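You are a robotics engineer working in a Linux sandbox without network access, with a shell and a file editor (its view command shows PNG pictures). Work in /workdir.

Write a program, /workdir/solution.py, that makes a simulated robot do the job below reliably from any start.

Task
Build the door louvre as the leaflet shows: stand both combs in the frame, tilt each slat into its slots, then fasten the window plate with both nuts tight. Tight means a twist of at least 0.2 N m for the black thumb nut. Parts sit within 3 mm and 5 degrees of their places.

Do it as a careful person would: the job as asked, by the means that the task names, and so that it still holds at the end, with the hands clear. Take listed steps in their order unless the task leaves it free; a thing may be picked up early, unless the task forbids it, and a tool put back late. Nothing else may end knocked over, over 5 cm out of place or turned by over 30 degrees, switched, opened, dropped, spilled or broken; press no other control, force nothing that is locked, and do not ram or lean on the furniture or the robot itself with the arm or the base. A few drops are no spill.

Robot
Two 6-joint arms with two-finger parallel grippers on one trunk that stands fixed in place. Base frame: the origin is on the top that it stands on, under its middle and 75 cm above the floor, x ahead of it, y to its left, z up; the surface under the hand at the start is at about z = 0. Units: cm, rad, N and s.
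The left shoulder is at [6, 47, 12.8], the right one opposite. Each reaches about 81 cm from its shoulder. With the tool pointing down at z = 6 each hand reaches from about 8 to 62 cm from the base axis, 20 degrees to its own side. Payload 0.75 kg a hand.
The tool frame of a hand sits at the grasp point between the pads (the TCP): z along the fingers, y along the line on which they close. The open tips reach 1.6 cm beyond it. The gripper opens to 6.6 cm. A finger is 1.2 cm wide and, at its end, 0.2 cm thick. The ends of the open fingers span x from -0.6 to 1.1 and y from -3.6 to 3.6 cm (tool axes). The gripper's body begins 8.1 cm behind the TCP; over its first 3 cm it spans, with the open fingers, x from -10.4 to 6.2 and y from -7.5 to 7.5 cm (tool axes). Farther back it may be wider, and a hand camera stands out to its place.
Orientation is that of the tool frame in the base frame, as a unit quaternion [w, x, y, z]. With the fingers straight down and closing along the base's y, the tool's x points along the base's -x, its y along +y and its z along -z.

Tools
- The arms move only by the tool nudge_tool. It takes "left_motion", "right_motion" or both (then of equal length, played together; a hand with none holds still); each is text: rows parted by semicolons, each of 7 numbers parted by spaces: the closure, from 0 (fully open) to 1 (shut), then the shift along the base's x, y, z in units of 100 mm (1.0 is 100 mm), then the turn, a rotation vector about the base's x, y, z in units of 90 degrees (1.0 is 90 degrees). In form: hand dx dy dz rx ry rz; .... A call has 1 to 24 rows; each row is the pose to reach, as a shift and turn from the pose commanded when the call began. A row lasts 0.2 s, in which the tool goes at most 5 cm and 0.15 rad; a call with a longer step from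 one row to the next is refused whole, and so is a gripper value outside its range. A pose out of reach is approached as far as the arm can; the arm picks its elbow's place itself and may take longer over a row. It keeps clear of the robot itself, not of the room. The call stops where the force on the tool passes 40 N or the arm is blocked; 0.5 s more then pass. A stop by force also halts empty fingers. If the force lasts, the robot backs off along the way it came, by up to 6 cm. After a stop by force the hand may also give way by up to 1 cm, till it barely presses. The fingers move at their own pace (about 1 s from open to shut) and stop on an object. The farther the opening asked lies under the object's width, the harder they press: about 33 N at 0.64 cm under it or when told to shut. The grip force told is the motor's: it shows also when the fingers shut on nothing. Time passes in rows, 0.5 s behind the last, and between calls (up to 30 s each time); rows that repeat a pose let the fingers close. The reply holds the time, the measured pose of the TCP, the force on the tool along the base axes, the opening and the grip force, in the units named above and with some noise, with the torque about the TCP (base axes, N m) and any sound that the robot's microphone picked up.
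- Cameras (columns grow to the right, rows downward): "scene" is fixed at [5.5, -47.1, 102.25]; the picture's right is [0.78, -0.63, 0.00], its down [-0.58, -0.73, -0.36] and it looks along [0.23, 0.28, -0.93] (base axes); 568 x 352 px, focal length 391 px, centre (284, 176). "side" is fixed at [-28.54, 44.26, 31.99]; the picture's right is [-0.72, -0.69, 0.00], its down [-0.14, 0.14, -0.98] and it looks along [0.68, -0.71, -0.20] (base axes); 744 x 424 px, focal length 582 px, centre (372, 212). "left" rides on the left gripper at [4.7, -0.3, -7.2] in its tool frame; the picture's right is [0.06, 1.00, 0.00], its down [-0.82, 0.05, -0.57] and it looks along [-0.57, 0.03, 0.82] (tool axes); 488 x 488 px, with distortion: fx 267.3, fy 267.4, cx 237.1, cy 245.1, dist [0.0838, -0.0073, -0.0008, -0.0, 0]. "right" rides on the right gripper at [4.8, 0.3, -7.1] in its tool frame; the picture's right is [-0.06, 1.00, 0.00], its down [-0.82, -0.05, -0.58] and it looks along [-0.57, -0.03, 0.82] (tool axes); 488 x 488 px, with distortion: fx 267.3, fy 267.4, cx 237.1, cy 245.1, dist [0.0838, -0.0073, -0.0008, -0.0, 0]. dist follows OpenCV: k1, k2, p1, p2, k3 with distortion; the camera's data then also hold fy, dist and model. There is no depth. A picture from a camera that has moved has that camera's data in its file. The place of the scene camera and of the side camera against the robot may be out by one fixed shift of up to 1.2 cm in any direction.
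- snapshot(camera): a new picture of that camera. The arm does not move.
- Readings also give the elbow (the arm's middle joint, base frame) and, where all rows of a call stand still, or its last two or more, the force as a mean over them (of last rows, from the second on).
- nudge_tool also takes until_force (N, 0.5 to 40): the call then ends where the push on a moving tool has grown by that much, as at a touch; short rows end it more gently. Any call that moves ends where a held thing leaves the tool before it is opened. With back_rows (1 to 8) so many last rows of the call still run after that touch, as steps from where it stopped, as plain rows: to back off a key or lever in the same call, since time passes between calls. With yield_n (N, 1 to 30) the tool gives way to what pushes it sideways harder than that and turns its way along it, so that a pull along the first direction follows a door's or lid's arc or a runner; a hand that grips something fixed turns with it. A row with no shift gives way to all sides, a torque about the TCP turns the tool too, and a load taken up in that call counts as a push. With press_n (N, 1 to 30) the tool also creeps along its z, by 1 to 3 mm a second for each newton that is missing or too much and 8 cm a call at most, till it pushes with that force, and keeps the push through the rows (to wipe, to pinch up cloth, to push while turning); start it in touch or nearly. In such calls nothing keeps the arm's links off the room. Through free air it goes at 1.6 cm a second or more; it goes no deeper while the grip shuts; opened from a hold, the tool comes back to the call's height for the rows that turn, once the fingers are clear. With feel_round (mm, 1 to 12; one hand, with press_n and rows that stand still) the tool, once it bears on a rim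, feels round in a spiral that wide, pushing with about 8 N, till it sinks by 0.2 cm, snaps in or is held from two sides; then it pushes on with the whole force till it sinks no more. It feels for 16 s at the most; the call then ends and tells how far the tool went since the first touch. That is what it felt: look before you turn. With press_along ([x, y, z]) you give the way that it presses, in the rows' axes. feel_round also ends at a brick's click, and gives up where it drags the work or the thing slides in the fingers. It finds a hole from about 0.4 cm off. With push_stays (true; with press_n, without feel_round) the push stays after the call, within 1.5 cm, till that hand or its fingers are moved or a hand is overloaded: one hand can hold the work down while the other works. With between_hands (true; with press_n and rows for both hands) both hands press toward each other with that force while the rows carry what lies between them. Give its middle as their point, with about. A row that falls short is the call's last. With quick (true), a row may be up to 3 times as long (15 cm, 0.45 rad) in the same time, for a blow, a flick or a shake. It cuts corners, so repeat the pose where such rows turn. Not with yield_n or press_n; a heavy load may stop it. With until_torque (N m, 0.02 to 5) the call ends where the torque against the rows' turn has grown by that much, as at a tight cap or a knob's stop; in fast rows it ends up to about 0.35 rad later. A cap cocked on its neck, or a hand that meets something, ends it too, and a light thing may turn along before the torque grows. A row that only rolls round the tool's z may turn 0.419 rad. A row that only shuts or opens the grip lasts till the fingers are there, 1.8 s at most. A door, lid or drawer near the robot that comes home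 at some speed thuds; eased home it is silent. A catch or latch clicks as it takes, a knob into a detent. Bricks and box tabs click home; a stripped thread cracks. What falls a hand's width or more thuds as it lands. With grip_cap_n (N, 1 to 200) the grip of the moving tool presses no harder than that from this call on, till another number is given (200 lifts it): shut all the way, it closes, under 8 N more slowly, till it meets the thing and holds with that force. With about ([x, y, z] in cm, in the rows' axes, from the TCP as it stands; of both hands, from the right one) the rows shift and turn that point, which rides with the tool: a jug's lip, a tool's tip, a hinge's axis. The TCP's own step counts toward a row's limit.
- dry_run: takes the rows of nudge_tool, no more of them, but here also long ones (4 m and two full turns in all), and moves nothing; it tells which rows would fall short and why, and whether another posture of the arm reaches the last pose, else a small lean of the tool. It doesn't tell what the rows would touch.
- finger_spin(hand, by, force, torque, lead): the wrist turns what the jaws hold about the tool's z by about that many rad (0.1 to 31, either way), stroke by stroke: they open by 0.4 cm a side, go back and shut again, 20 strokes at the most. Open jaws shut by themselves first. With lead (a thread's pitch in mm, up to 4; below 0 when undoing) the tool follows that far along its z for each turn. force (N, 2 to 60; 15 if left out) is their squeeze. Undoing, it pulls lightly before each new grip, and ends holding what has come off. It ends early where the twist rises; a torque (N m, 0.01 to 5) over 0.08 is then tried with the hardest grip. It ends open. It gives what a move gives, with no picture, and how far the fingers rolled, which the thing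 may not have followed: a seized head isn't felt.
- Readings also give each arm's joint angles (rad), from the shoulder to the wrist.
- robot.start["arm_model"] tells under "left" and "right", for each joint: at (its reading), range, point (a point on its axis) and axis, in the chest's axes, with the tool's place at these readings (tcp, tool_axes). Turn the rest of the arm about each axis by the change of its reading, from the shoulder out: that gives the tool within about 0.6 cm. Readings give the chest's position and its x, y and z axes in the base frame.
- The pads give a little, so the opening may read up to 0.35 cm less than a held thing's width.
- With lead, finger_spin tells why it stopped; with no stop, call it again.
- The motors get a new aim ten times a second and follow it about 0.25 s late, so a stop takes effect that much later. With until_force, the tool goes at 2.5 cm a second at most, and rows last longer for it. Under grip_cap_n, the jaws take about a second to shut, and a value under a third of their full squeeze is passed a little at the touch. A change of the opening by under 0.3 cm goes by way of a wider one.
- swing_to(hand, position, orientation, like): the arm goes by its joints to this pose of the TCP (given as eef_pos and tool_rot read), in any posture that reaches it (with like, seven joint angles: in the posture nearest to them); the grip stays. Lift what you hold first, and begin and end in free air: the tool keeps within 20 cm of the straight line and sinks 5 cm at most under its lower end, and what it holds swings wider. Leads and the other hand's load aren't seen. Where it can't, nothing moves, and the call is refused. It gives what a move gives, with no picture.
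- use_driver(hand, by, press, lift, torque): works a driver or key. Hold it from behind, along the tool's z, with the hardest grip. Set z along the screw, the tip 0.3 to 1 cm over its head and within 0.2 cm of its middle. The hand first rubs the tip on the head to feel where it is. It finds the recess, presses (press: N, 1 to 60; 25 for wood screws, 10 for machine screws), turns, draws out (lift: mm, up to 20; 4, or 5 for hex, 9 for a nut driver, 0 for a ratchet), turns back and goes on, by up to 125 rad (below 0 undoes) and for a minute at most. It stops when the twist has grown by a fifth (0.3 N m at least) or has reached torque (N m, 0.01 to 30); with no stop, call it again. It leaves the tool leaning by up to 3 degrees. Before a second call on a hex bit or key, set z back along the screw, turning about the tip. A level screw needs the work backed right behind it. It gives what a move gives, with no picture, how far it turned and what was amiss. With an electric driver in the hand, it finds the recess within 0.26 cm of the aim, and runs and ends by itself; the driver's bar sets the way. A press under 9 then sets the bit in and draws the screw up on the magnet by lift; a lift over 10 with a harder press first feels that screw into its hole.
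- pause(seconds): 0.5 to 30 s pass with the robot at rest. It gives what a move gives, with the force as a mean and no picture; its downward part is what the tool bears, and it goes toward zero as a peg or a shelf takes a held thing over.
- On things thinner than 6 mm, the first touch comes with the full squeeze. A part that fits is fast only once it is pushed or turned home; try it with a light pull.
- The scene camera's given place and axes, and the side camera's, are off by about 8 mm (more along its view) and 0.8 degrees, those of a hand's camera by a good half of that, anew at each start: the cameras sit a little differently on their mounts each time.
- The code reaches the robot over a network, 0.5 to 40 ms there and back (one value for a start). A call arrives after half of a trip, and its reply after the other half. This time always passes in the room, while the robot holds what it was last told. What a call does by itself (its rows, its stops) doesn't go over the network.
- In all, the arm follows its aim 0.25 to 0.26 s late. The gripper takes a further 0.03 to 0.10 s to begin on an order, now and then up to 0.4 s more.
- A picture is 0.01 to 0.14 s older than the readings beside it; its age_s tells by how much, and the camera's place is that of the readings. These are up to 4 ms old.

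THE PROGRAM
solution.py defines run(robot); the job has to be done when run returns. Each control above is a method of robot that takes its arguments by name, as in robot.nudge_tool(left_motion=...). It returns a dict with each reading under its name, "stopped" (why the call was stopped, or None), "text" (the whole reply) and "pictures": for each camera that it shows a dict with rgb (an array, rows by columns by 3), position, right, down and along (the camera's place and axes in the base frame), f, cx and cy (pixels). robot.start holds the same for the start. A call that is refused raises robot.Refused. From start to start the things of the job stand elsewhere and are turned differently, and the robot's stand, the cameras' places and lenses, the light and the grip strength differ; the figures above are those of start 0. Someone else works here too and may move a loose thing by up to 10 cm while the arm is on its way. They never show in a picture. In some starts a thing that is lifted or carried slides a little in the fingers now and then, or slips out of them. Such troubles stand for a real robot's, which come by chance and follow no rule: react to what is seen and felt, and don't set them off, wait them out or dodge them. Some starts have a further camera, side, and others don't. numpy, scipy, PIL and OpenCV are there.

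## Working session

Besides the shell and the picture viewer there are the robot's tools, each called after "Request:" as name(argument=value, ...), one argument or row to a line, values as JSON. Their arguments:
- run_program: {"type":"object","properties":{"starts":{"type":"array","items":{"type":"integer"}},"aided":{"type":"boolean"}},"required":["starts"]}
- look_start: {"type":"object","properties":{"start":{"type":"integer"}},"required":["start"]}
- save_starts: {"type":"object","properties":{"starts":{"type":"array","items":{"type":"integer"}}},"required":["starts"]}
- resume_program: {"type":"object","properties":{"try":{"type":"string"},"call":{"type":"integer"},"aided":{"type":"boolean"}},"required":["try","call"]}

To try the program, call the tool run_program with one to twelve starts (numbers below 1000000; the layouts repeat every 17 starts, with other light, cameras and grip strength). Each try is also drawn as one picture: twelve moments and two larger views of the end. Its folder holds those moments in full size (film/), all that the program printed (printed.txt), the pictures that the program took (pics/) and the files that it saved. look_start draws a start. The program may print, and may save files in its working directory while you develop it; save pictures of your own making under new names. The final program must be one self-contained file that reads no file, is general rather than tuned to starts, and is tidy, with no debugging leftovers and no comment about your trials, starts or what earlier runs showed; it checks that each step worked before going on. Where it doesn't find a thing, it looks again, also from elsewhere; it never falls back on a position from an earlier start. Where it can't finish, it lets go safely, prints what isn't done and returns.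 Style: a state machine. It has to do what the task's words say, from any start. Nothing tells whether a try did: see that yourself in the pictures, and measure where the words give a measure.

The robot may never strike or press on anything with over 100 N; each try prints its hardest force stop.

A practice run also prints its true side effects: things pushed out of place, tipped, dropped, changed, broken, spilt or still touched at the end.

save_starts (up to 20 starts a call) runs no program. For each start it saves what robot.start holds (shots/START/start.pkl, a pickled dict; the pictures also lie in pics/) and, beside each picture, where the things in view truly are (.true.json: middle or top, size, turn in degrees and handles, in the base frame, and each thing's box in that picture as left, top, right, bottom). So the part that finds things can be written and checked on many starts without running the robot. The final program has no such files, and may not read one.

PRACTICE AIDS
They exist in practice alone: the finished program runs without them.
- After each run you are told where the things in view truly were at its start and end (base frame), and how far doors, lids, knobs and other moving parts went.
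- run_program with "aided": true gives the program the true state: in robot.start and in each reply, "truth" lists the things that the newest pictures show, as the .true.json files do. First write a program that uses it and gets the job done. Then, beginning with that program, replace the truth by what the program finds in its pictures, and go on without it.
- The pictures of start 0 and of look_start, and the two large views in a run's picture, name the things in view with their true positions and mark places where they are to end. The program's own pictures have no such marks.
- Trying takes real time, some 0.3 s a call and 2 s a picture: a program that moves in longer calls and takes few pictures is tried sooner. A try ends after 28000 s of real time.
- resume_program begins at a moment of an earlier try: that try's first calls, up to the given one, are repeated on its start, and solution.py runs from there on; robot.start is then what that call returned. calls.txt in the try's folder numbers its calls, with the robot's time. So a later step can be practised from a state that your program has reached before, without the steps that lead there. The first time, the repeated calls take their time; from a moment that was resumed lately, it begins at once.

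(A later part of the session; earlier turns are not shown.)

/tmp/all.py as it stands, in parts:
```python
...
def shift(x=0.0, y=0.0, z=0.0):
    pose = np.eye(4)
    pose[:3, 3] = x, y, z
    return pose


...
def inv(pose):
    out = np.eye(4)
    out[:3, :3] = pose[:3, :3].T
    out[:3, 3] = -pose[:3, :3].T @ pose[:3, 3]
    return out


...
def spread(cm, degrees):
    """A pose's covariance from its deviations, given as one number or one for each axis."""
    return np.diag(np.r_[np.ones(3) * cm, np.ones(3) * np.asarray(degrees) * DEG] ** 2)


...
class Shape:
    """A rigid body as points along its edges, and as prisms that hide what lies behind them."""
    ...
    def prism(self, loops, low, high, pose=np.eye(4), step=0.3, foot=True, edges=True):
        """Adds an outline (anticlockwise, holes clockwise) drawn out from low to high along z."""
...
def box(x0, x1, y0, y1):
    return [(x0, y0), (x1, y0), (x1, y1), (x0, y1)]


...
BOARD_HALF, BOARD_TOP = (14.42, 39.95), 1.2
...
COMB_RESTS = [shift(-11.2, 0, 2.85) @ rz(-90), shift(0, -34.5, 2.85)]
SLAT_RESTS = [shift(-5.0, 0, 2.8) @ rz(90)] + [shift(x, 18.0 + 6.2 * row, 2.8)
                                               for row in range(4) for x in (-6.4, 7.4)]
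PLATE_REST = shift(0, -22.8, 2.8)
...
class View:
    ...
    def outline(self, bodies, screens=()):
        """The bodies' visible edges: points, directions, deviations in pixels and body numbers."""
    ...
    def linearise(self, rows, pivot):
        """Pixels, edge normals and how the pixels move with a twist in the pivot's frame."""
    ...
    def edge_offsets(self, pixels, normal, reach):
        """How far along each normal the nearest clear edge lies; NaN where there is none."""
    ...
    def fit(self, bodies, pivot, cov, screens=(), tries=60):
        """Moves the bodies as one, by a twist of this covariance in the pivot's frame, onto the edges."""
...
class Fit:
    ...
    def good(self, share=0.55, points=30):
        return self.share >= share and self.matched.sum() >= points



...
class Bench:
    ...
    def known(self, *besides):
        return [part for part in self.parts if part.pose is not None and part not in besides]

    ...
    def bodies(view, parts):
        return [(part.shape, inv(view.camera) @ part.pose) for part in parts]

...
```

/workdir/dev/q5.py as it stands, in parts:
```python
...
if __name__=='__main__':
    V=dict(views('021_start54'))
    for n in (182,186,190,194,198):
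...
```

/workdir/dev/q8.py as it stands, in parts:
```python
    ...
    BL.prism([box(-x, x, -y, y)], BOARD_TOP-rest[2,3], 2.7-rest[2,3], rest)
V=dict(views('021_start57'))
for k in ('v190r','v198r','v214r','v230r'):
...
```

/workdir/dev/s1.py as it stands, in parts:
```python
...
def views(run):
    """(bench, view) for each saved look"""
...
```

View /workdir/v/a.png

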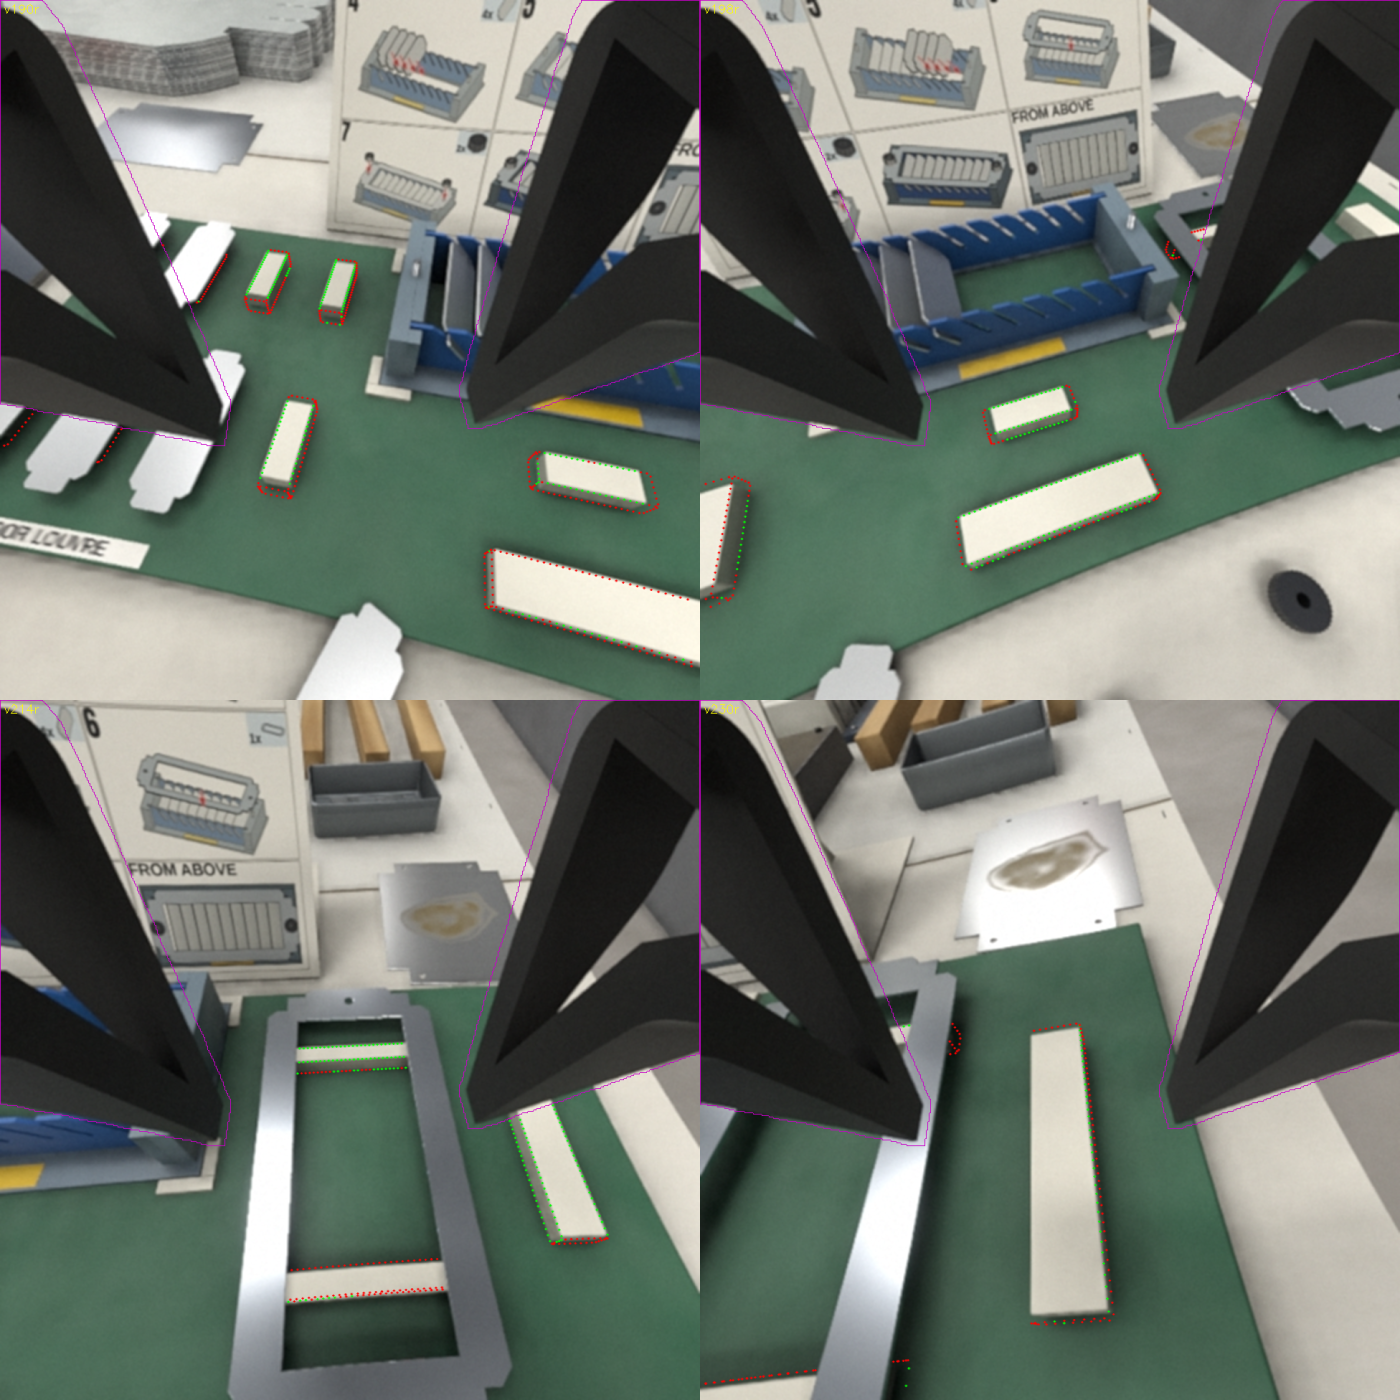

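```bash
cd /workdir/dev; cat > q9.py <<'EOF'
from s1 import *
np.set_printoptions(precision=3,suppress=True,linewidth=160)
VS=[]
for run in ('021_start57','021_start54','021_start63'):
    V=list(views(run))
    for k,get in V[len(V)//3::3]:
        b,v=get()
        f=v.fit(b.bodies(v,[p for p in b.parts if p.on_rest or p.seat is not None]),np.eye(4),spread(.1,.2),b.bodies(v,[p for p in b.known() if not(p.on_rest or p.seat is not None)]),0)
        if f.good(.8,300): VS.append((b,v,f.pose))
print(len(VS))
def shape(rests,x,y,top):
    BL=Shape()
    for rest in rests: BL.prism([box(-x,x,-y,y)],BOARD_TOP-rest[2,3],top-rest[2,3],rest,foot=False)
    return BL
def score(rests,x,y,top):
    BL=shape(rests,x,y,top); s=n=0
    for b,v,C in VS:
        rows=v.outline([(BL,C@inv(v.camera)@b.board.pose)],[(sh,C@P) for sh,P in b.bodies(v,b.known()[1:])])
        if len(rows)<3: continue
        px,nn,_=v.linearise(rows,np.eye(4)); o=np.nan_to_num(v.edge_offsets(px,nn,2),nan=9); s+=np.exp(-o**2/1.0).sum(); n+=len(o)
    return s/max(n,1),n
for name,rests,p in (('comb',COMB_RESTS,[5.65,1.2,2.7]),('slat',SLAT_RESTS,[2.65,.85,2.7]),('plate',[PLATE_REST@shift(x) for x in(-6.9,6.9)],[.6,5.2,2.7])):
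    p=np.array(p)
    for step in (.1,.04):
        for i in range(3):
            c=[p+np.eye(3)[i]*step*k for k in (-2,-1,0,1,2)]; S=[score(rests,*q) for q in c]; p=c[int(np.argmax([s[0] for s in S]))]
            print(name,i,p,np.array([s[0] for s in S]),S[2][1])
EOF
time python3 q9.py
```

```text
51
comb 0 [5.55 1.2  2.7 ] [0.695 0.699 0.604 0.576 0.563] 1582
comb 1 [5.55 1.2  2.7 ] [0.175 0.339 0.699 0.375 0.23 ] 1574
comb 2 [5.55 1.2  2.7 ] [0.337 0.518 0.699 0.648 0.464] 1574
comb 0 [5.51 1.2  2.7 ] [0.709 0.718 0.699 0.66  0.619] 1574
comb 1 [5.51 1.2  2.7 ] [0.435 0.628 0.718 0.628 0.467] 1541
comb 2 [5.51 1.2  2.74] [0.568 0.657 0.718 0.738 0.7  ] 1541
slat 0 [2.45 0.85 2.7 ] [0.573 0.558 0.479 0.431 0.407] 4823
slat 1 [2.45 0.95 2.7 ] [0.185 0.293 0.573 0.599 0.325] 4665
slat 2 [2.45 0.95 2.7 ] [0.383 0.499 0.599 0.452 0.35 ] 4819
slat 0 [2.49 0.95 2.7 ] [0.542 0.576 0.599 0.603 0.586] 4819
slat 1 [2.49 0.91 2.7 ] [0.635 0.667 0.603 0.498 0.376] 4823
slat 2 [2.49 0.91 2.7 ] [0.565 0.633 0.667 0.634 0.552] 4822
plate 0 [0.5 5.2 2.7] [0.3   0.45  0.283 0.398 0.336] 1109
plate 1 [0.5 5.4 2.7] [0.449 0.454 0.45  0.45  0.454] 1111
plate 2 [0.5 5.4 2.7] [0.167 0.292 0.454 0.418 0.343] 1135
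plate 0 [0.46 5.4  2.7 ] [0.376 0.46  0.454 0.374 0.297] 1135
plate 1 [0.46 5.48 2.7 ] [0.458 0.462 0.46  0.461 0.462] 1135
plate 2 [0.46 5.48 2.7 ] [0.397 0.449 0.462 0.416 0.344] 1124
real	0m24.730s
user	0m23.973s
sys	0m0.418s
```

```bash
cd /workdir/dev; sed -i 's/^for name,rests,p in.*/for name,rests,p in []:/' q9.py; cat >> q9.py <<'EOF'
for side in (-1,1):
  for hx in (.45,.5,.55,.6):
    print(side,hx,np.array([score([PLATE_REST@shift(side*x)],hx,5.4,2.7)[0] for x in (6.7,6.8,6.85,6.9,6.95,7.0,7.1)]))
print(np.array([score([PLATE_REST@shift(s*6.9) for s in (-1,1)],.5,y,2.7)[0] for y in (4.6,4.8,5,5.2,5.4,5.6,5.8,6)]))
EOF
python3 q9.py
```

```text
51
-1 0.45 [0.195 0.451 0.468 0.353 0.215 0.153 0.366]
-1 0.5 [0.09  0.316 0.443 0.483 0.418 0.374 0.482]
-1 0.55 [0.04  0.168 0.329 0.508 0.643 0.693 0.485]
-1 0.6 [0.018 0.086 0.231 0.489 0.782 0.914 0.45 ]
1 0.45 [0.09  0.293 0.443 0.463 0.336 0.197 0.252]
1 0.5 [0.073 0.156 0.293 0.448 0.488 0.413 0.396]
1 0.55 [0.08  0.09  0.159 0.317 0.525 0.658 0.515]
1 0.6 [0.097 0.076 0.112 0.235 0.485 0.755 0.598]
[0.438 0.447 0.449 0.45  0.454 0.458 0.427 0.43 ]
```

```bash
cd /workdir; wc -l src/*.py dev/*.py; cat src/00_head.py src/10_shapes.py src/12_kit.py
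```

```text
   123 src/00_head.py
   102 src/10_shapes.py
   167 src/12_kit.py
   214 src/20_vision.py
   418 src/30_arm.py
   139 src/40_bench.py
   128 src/45_search.py
    66 src/50_grips.py
   637 src/60_job.py
    35 dev/ba.py
    44 dev/base0.py
    12 dev/build.py
    24 dev/c1.py
    61 dev/c2.py
    19 dev/c3.py
    12 dev/c4.py
    17 dev/c5.py
    10 dev/c6.py
    13 dev/c7.py
    38 dev/cam0.py
   120 dev/dbg.py
    92 dev/e1.py
    23 dev/e2.py
    45 dev/e3.py
    17 dev/e4.py
    30 dev/e5.py
     7 dev/e6.py
    14 dev/e7.py
     5 dev/ed.py
    28 dev/f1.py
    46 dev/f2.py
    19 dev/f3.py
    29 dev/f4.py
    10 dev/f5.py
    54 dev/fake.py
    20 dev/g1.py
     4 dev/g2.py
    13 dev/g3.py
    38 dev/g4.py
    16 dev/g5.py
    19 dev/kin0.py
    20 dev/lib.py
    17 dev/m1.py
    37 dev/m2.py
    27 dev/m3.py
    10 dev/m4.py
    17 dev/mont.py
    17 dev/n1.py
    15 dev/n2.py
    26 dev/n3.py
    12 dev/n4.py
    32 dev/n5.py
     9 dev/n6.py
     9 dev/n7.py
    17 dev/n8.py
    12 dev/p1.py
    12 dev/q1.py
    14 dev/q2.py
    12 dev/q3.py
    17 dev/q4.py
    22 dev/q5.py
    22 dev/q6.py
    14 dev/q7.py
    11 dev/q8.py
    31 dev/q9.py
    18 dev/r1.py
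    14 dev/r2.py
    34 dev/s1.py
     9 dev/s2.py
    28 dev/t1.py
    16 dev/t2.py
    10 dev/tw.py
    11 dev/up.py
  3500 total
"""Builds the door louvre: two combs, nine slats, the window plate and two thumb nuts.

Every part is located by fitting its known outline to the edges in a camera picture. The same
fits calibrate the arms, whose readings are some degrees off. A state machine takes the steps in
the leaflet's order and checks each before the next. Lengths are in cm, poses are 4 x 4 matrices.
"""
import itertools

import cv2
import numpy as np
from scipy.spatial.distance import cdist
from scipy.spatial.transform import Rotation

# ---------------------------------------------------------------------------------------------
# Poses
# ---------------------------------------------------------------------------------------------

DEG = np.pi / 180
EX, EY, EZ = np.eye(3)


def unit(v):
    v = np.asarray(v, float)
    return v / (np.linalg.norm(v, axis=-1, keepdims=True) + 1e-12)


def shift(x=0.0, y=0.0, z=0.0):
    pose = np.eye(4)
    pose[:3, 3] = x, y, z
    return pose


def turn(vector):
    pose = np.eye(4)
    pose[:3, :3] = cv2.Rodrigues(np.asarray(vector, float))[0]
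    return pose


def rx(degrees):
    return turn(EX * degrees * DEG)


def ry(degrees):
    return turn(EY * degrees * DEG)


def rz(degrees):
    return turn(EZ * degrees * DEG)


def axes(x, y, z, origin=(0, 0, 0)):
    """The pose with these axes, made exactly square."""
    u, _, v = np.linalg.svd(np.array([x, y, z], float).T)
    pose = shift(*origin)
    pose[:3, :3] = u @ v
    return pose


def inv(pose):
    out = np.eye(4)
    out[:3, :3] = pose[:3, :3].T
    out[:3, 3] = -pose[:3, :3].T @ pose[:3, 3]
    return out


def carry(pose, points):
    return np.asarray(points, float) @ pose[:3, :3].T + pose[:3, 3]


def rotvec(pose):
    return Rotation.from_matrix(pose[:3, :3]).as_rotvec()


def twist(six):
    """The pose for a shift and a rotation vector."""
    return shift(*six[:3]) @ turn(six[3:])


def untwist(pose):
    return np.r_[pose[:3, 3], rotvec(pose)]


def gap(a, b):
    """The shift and turn, along the outer axes, that take pose a to pose b."""
    return np.r_[b[:3, 3] - a[:3, 3], rotvec(b @ inv(a))]


def distance(a, b):
    return np.linalg.norm(b[:3, 3] - a[:3, 3])


def difference(a, b, lever):
    """The shift and the turn between two poses in one number; the turn counts with this lever."""
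    return np.linalg.norm(gap(a, b) * np.repeat((1, lever), 3))


def moved(pose, six):
    """The pose shifted, and turned about its own origin, along the outer axes."""
    out = turn(six[3:]) @ pose
    out[:3, 3] = pose[:3, 3] + six[:3]
    return out


def skew(v):
    return np.array([[0, -v[2], v[1]], [v[2], 0, -v[0]], [-v[1], v[0], 0]])


def adjoint(pose):
    """Takes a small twist in the pose's own frame to the outer frame."""
    out = np.zeros((6, 6))
    out[:3, :3] = out[3:, 3:] = pose[:3, :3]
    out[:3, 3:] = skew(pose[:3, 3]) @ pose[:3, :3]
    return out


def spread(cm, degrees):
    """A pose's covariance from its deviations, given as one number or one for each axis."""
    return np.diag(np.r_[np.ones(3) * cm, np.ones(3) * np.asarray(degrees) * DEG] ** 2)


DOWN = axes(-EX, EY, -EZ)
HALF_TURNS = [shift(), ry(180), rx(180), rz(180)]


# ---------------------------------------------------------------------------------------------
# The shapes of the kit
# ---------------------------------------------------------------------------------------------

class Shape:
    """A rigid body as points along its edges, and as prisms that hide what lies behind them."""

    CELL = 0.04

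    def __init__(self, blue=False):
        self.blue = blue
        self.table = np.zeros((0, 16))
        self.prisms = []

    def edge(self, a, b, face=(0, 0, 0), other=(0, 0, 0), twin=(0, 0, 0), crease=True, step=0.3):
        """Adds an edge between two faces; twin leads to a parallel edge close beside it."""
        a, b = np.asarray(a, float), np.asarray(b, float)
        count = max(1, int(np.linalg.norm(b - a) / step))
        points = a + (np.arange(count)[:, None] + 0.5) / count * (b - a)
        rest = np.r_[unit(b - a), face, other, twin, float(crease)]
        self.table = np.vstack([self.table, np.c_[points, np.tile(rest, (count, 1))]])

    def prism(self, loops, low, high, pose=np.eye(4), step=0.3, foot=True, edges=True):
        """Adds an outline (anticlockwise, holes clockwise) drawn out from low to high along z."""
        loops = [np.asarray(loop, float) for loop in loops]
        rot, thin = pose[:3, :3], high - low < 0.45
        for loop in loops if edges else []:
            along = unit(np.roll(loop, -1, 0) - loop)
            sides = np.c_[along[:, 1], -along[:, 0], 0 * along[:, 0]] @ rot.T
            for i, (a, b) in enumerate(zip(loop, np.roll(loop, -1, 0))):
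                for z, sign in ((high, 1), (low, -1))[:2 if foot else 1]:
                    up = rot[:, 2] * sign
                    self.edge(carry(pose, [*a, z]), carry(pose, [*b, z]), up, sides[i],
                              up * (low - high) * thin, step=step)
                bend = along[i - 1, 0] * along[i, 1] - along[i - 1, 1] * along[i, 0]
                if not thin and bend > 0.1:
                    self.edge(carry(pose, [*a, low]), carry(pose, [*a, high]), sides[i - 1],
                              sides[i], crease=bend > 0.7, step=step)
        least, most = np.r_[loops[0].min(0), low], np.r_[loops[0].max(0), high]
        mask = np.zeros(((most - least)[1::-1] / self.CELL + 2).astype(int), np.uint8)
        cv2.fillPoly(mask, [np.round((loop - least[:2]) / self.CELL).astype(np.int32)
                            for loop in loops], 1)
        mask = cv2.erode(mask, np.ones((3, 3), np.uint8), borderValue=0)
        self.prisms.append((inv(pose), least + [0, 0, 0.02], most - [0, 0, 0.02], mask > 0))

    def hides(self, eye, points):
        """Which of the points cannot be seen from the eye, all in the shape's frame."""
        hidden = np.zeros(len(points), bool)
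        for into, least, most, mask in self.prisms:
            origin = carry(into, eye)
            ray = carry(into, points) - origin + 1e-9
            a, b = (least - origin) / ray, (most - origin) / ray
            enter = np.maximum(np.minimum(a, b).max(1), 0)
            leave = np.minimum(np.maximum(a, b).min(1), 0.994)
            hit = np.flatnonzero((enter < leave) & ~hidden)
            part = enter[hit, None] + (leave - enter)[hit, None] * np.linspace(0.05, 0.95, 6)
            cell = (origin[:2] + part[..., None] * ray[hit, None, :2] - least[:2]) / self.CELL
            cell = np.clip(np.round(cell).astype(int), 0, np.array(mask.shape[::-1]) - 1)
            hidden[hit] = mask[cell[..., 1], cell[..., 0]].any(1)
        return hidden


class Terrain:
    """The heights of the bodies that stand on the table, each widened by some room to spare."""

    CELL, CORNER, SIZE = 0.2, np.array([-20.0, -100.0]), np.array([550, 850])

    def __init__(self, bodies, spare):
        self.heights = np.zeros(self.SIZE[::-1], np.float32)
        blocks = [carry(pose @ inv(into), list(itertools.product(*zip(least, most))))
                  for shape, pose in bodies for into, least, most, _ in shape.prisms]
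        for corners in sorted(blocks, key=lambda corners: corners[:, 2].max()):
            cv2.fillConvexPoly(self.heights, cv2.convexHull(self.cells(corners)), float(corners[:, 2].max()))
        size = 2 * int(round(spare / self.CELL)) + 1
        self.heights = cv2.dilate(self.heights, cv2.getStructuringElement(cv2.MORPH_ELLIPSE, (size, size)))

    def cells(self, points):
        return np.clip(np.round((points[..., :2] - self.CORNER) / self.CELL), 0, self.SIZE - 1).astype(np.int32)

    def under(self, points):
        cells = self.cells(points)
        return self.heights[cells[..., 1], cells[..., 0]]

    def clearance(self, points):
        return (points[..., 2] - self.under(points)).min(-1)


def box(x0, x1, y0, y1):
    return [(x0, y0), (x1, y0), (x1, y1), (x0, y1)]


def disc(x, y, radius, corners=16):
    angle = np.arange(corners) * 2 * np.pi / corners
    return np.c_[x + radius * np.cos(angle), y + radius * np.sin(angle)]


def fourfold(quarter):
    """An outline from its corners in the first quadrant."""
    q = np.array(quarter, float)
    return np.vstack([q, q[::-1] * (-1, 1), -q, q[::-1] * (1, -1)])


# A comb's x runs to the right as the leaflet shows it, its y to the teeth. A slat's x runs along
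# it, as does the plate's. The frame's origin is under its middle, with the yellow mark at -x.
COMB_HALF = (11.55, 2.2)
SLOTS, SLOT_PITCH, SLOT_LEAN = 9, 2.15, 50.0
SLOT_FOOT = np.array([-7.51, -0.18])
SLOT_WAY = np.array([-np.cos(SLOT_LEAN * DEG), np.sin(SLOT_LEAN * DEG)])
SLAT_HALF, TAB_HALF = (5.35, 1.8), 1.1
BAR = (4.0, 6.2)
GROOVE, FLOOR, WALL_TOP = 4.75, 0.4, 4.8
STUD, STUD_TOP = 11.8, 6.1
NUT_RADIUS, WHEEL, NUT_FOOT, THREADED = 1.29, 1.0, 1.0, 0.6
BOARD_HALF, BOARD_TOP = (14.42, 39.95), 1.2

# Where the kitting board holds its parts, from its middle on the table.
COMB_RESTS = [shift(-11.2, 0, 2.85) @ rz(-90), shift(0, -34.5, 2.85)]
SLAT_RESTS = [shift(-5.0, 0, 2.8) @ rz(90)] + [shift(x, 18.0 + 6.2 * row, 2.8)
                                               for row in range(4) for x in (-6.4, 7.4)]
PLATE_REST = shift(0, -22.8, 2.8)
FRAME_REST = shift(6.2, 0, BOARD_TOP)

# Where they belong in the frame, in the leaflet's order.
COMB_SEATS = [shift(x, 0, 2.6) @ axes(-EY, EZ, -EX) for x in (GROOVE, -GROOVE)]
SLAT_SEATS = [shift(0, 8.22 - SLOT_PITCH * slot, 3.26) @ rx(SLOT_LEAN) for slot in range(SLOTS)]
PLATE_SEAT = shift(z=WALL_TOP + 0.1) @ rz(90)
NUT_SEATS = [shift(0, y, WALL_TOP + 0.2 + NUT_FOOT) for y in (STUD, -STUD)]


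def make_comb():
    length, height = COMB_HALF
    side = np.array([SLOT_WAY[1], -SLOT_WAY[0]]) * 0.16

    def rim(start, y):
        return start + SLOT_WAY * (y - start[1]) / SLOT_WAY[1]

    loop = [(-length, 0.4 - height), (0.3 - length, -height), (length - 0.3, -height),
            (length, 0.4 - height), (length, height)]
    for slot in reversed(range(SLOTS)):
        foot = SLOT_FOOT + (slot * SLOT_PITCH, 0)
        right, left = foot + side, foot - side
        loop += [rim(right, height) + (0.14, 0), rim(right, height - 0.3), right,
                 left, rim(left, height - 0.51), rim(left, height) - (0.38, 0)]
    comb = Shape(blue=True)
    comb.prism([loop + [(-length, height)]], -0.15, 0.15)
    return comb


def make_slat():
    slat = Shape()
    slat.prism([fourfold([(5.35, 0.9), (5.15, 1.1), (4.5, 1.1), (4.5, 1.4), (4.1, 1.8)])],
               -0.1, 0.1, step=0.2)
    return slat


def make_plate():
    plate = Shape()
    rim = fourfold([(13.1, 3.0), (12.7, 3.4), (12.4, 3.4), (12.4, 4.8), (11.0, 4.8), (11.0, 5.6), (10.4, 6.2)])
    holes = [disc(x, 0, 0.35)[::-1] for x in (-STUD, STUD)]
    plate.prism([rim, box(-10, 10, -BAR[0], BAR[0])[::-1]] + holes, -0.1, 0.1)
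    return plate


def make_frame():
    frame = Shape()
    frame.prism([box(-7, 7, -13.1, 13.1), box(-4.2, 4.2, -10.4, 10.4)[::-1]], 0, FLOOR, foot=False, step=0.4)
    mark = box(-6.8, -5.5, -4, 4)
    for a, b in zip(mark, mark[1:] + mark[:1]):
        frame.edge([*a, FLOOR], [*b, FLOOR], EZ, EZ)
    half, inner, outer = 6.2, 10.8, 12.8
    top = [(-half, inner)]
    for x in (-GROOVE, GROOVE):
        top += [(x - 0.38, inner), (x - 0.38, 11.6), (x + 0.38, 11.6), (x + 0.38, inner)]
    top += [(half, inner), (half, outer), (-half, outer)]
    for end in (rz(0), rz(180)):
        def edge(*vectors):
            frame.edge(*carry(end, vectors), step=0.25)

        for a, b in zip(top, top[1:] + top[:1]):
            edge([*a, WALL_TOP], [*b, WALL_TOP], EZ, unit([b[1] - a[1], a[0] - b[0], 0]))
        for s in (-1, 1):
            edge([s * half, inner, FLOOR], [s * half, inner, WALL_TOP], s * EX, -EY)
            edge([s * half, outer, FLOOR], [s * half, outer, WALL_TOP], s * EX, EY)
            for x in (s * 0.19 - GROOVE, s * 0.19 + GROOVE):
                edge([x, inner, 1.0], [x, inner, WALL_TOP - 0.45], -EY, -s * EX)
        frame.prism([box(-half, half, inner, outer)], FLOOR, WALL_TOP, end, edges=False)
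        frame.prism([disc(0, STUD, 0.3)], WALL_TOP, STUD_TOP, end, foot=False)
    return frame


def make_nut():
    nut = Shape()
    nut.prism([disc(0, 0, NUT_RADIUS, 32)], -WHEEL / 2, WHEEL / 2, step=0.25)
    nut.prism([disc(0, 0, 0.7, 20)], -NUT_FOOT, -WHEEL / 2, step=0.25)
    bore = disc(0, 0, 0.3, 12)
    for a, b in zip(bore, np.roll(bore, -1, 0)):
        for z, face in ((WHEEL / 2, EZ), (-NUT_FOOT, -EZ)):
            nut.edge([*a, z], [*b, z], face, face)
    return nut


def make_board():
    board = Shape()
    x, y = BOARD_HALF
    board.prism([box(-x, x, -y, y)], 0, BOARD_TOP, step=1.0, foot=False)
    blocks = [(rest, 5.7, 1.2) for rest in COMB_RESTS] + [(rest, 3.0, 0.9) for rest in SLAT_RESTS]
    for rest, x, y in blocks + [(PLATE_REST @ shift(x), 0.6, 6.0) for x in (-6.9, 6.9)]:
        board.prism([box(-x, x, -y, y)], -1.6, -0.16, rest, edges=False)
    return board


def make_leaflet():
    """The room that the leaflet may take up, leaning back behind the board."""
    leaflet = Shape()
    for back in np.arange(0, 12, 0.5):
        leaflet.prism([box(back + 16, 30, -20, 30)], 0, 2.3 * (back + 0.5), edges=False)
    return leaflet


COMB, SLAT, PLATE, NUT = make_comb(), make_slat(), make_plate(), make_nut()
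FRAME, BOARD, LEAFLET = make_frame(), make_board(), make_leaflet()
NAMES = {COMB: "comb", SLAT: "slat", PLATE: "window plate", NUT: "thumb nut"}

# The fingers in the tool's frame: the middle of their tips, and hulls of one from its tip's inner face.
TIP = np.array([0.26, 0, 1.83])
FINGER_HULLS = ([(-0.5, 0, 0), (0.5, 0, 0), (0.5, 0.11, 0), (1.3, 2.15, -4.4), (1.45, 0.6, -5.4),
                 (-3.2, 0.7, -7.2), (-3.2, 2.6, -7.2), (1.4, 2.6, -7.2)],
                [(1.3, 0.5, -5.2), (1.3, 2.4, -5.2), (2.35, 0.55, -6.3), (2.35, 2.6, -6.3), (2.3, 0.55, -7.9),
                 (2.3, 2.6, -7.9), (-3.2, 0.7, -7.2), (-3.2, 2.6, -7.2), (-2, 0.7, -9.6), (-2, 4.5, -9.6)])


def on_finger(points, side, width):
    return (np.array(points, float) + (0, width / 2, 0)) * (1, side, 1) + TIP


def hand_points(width):
    """Points on the fingers, the gripper's body and the wrist."""
    finger = [(-0.5, 0, 0), (0.5, 0.1, 0), (-1.2, 0.3, -2), (0.9, 1.0, -2), (-2.1, 0.5, -4.4), (1.3, 2.15, -4.4),
              (-3.2, 2.6, -7.2), (2.35, 2.6, -6.5)]
    body = [(x, y, z) for x in np.linspace(-10.4, 6.2, 6) for y in np.linspace(-7.5, 7.5, 5) for z in (-8.1, -11.1)]
    wrist = [(x, y, z) for x in (-3, 5) for y in (-3, 3) for z in (-15, -19)]
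    return np.vstack([on_finger(finger, -1, width), on_finger(finger, 1, width), body, wrist])


def finger_edges(width):
    """The edges of both fingers that the hand's camera sees."""
    shape = Shape()
    for side in (-1, 1):
        for a, b, step in (((-0.5, 0, 0), (-1.99, 0.4, -4.0), 0.15), ((0.5, 0.11, 0), (0.96, 1.26, -2.5), 0.1),
                           ((-0.5, 0, 0), (0.5, 0, 0), 0.08)):
            shape.edge(*on_finger([a, b], side, width), -EZ, step=step)
    return shape


def block_fingers(view, mount, width):
    """Marks the pixels that a hand's fingers cover; mount is the camera's pose in that hand's frame."""
    mask = np.zeros_like(view.blocked)
    part = np.linspace(0, 1, 30)[None, :, None]
    for side in (-1, 1):
        for hull in FINGER_HULLS:
            points = carry(inv(mount), on_finger(hull, side, width))
            if points[:, 2].max() < 1:
                continue
            flat = cv2.convexHull((points[:, :2] / np.maximum(points[:, 2:], 0.3)).astype(np.float32))[:, 0]
            rim = (flat[:, None] * (1 - part) + np.roll(flat, -1, 0)[:, None] * part).reshape(-1, 2)
            cv2.fillPoly(mask, [np.round(view.project(np.c_[rim, np.ones(len(rim))])).astype(np.int32)], 1)
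    view.blocked |= cv2.dilate(mask, np.ones((7, 7), np.uint8))
```

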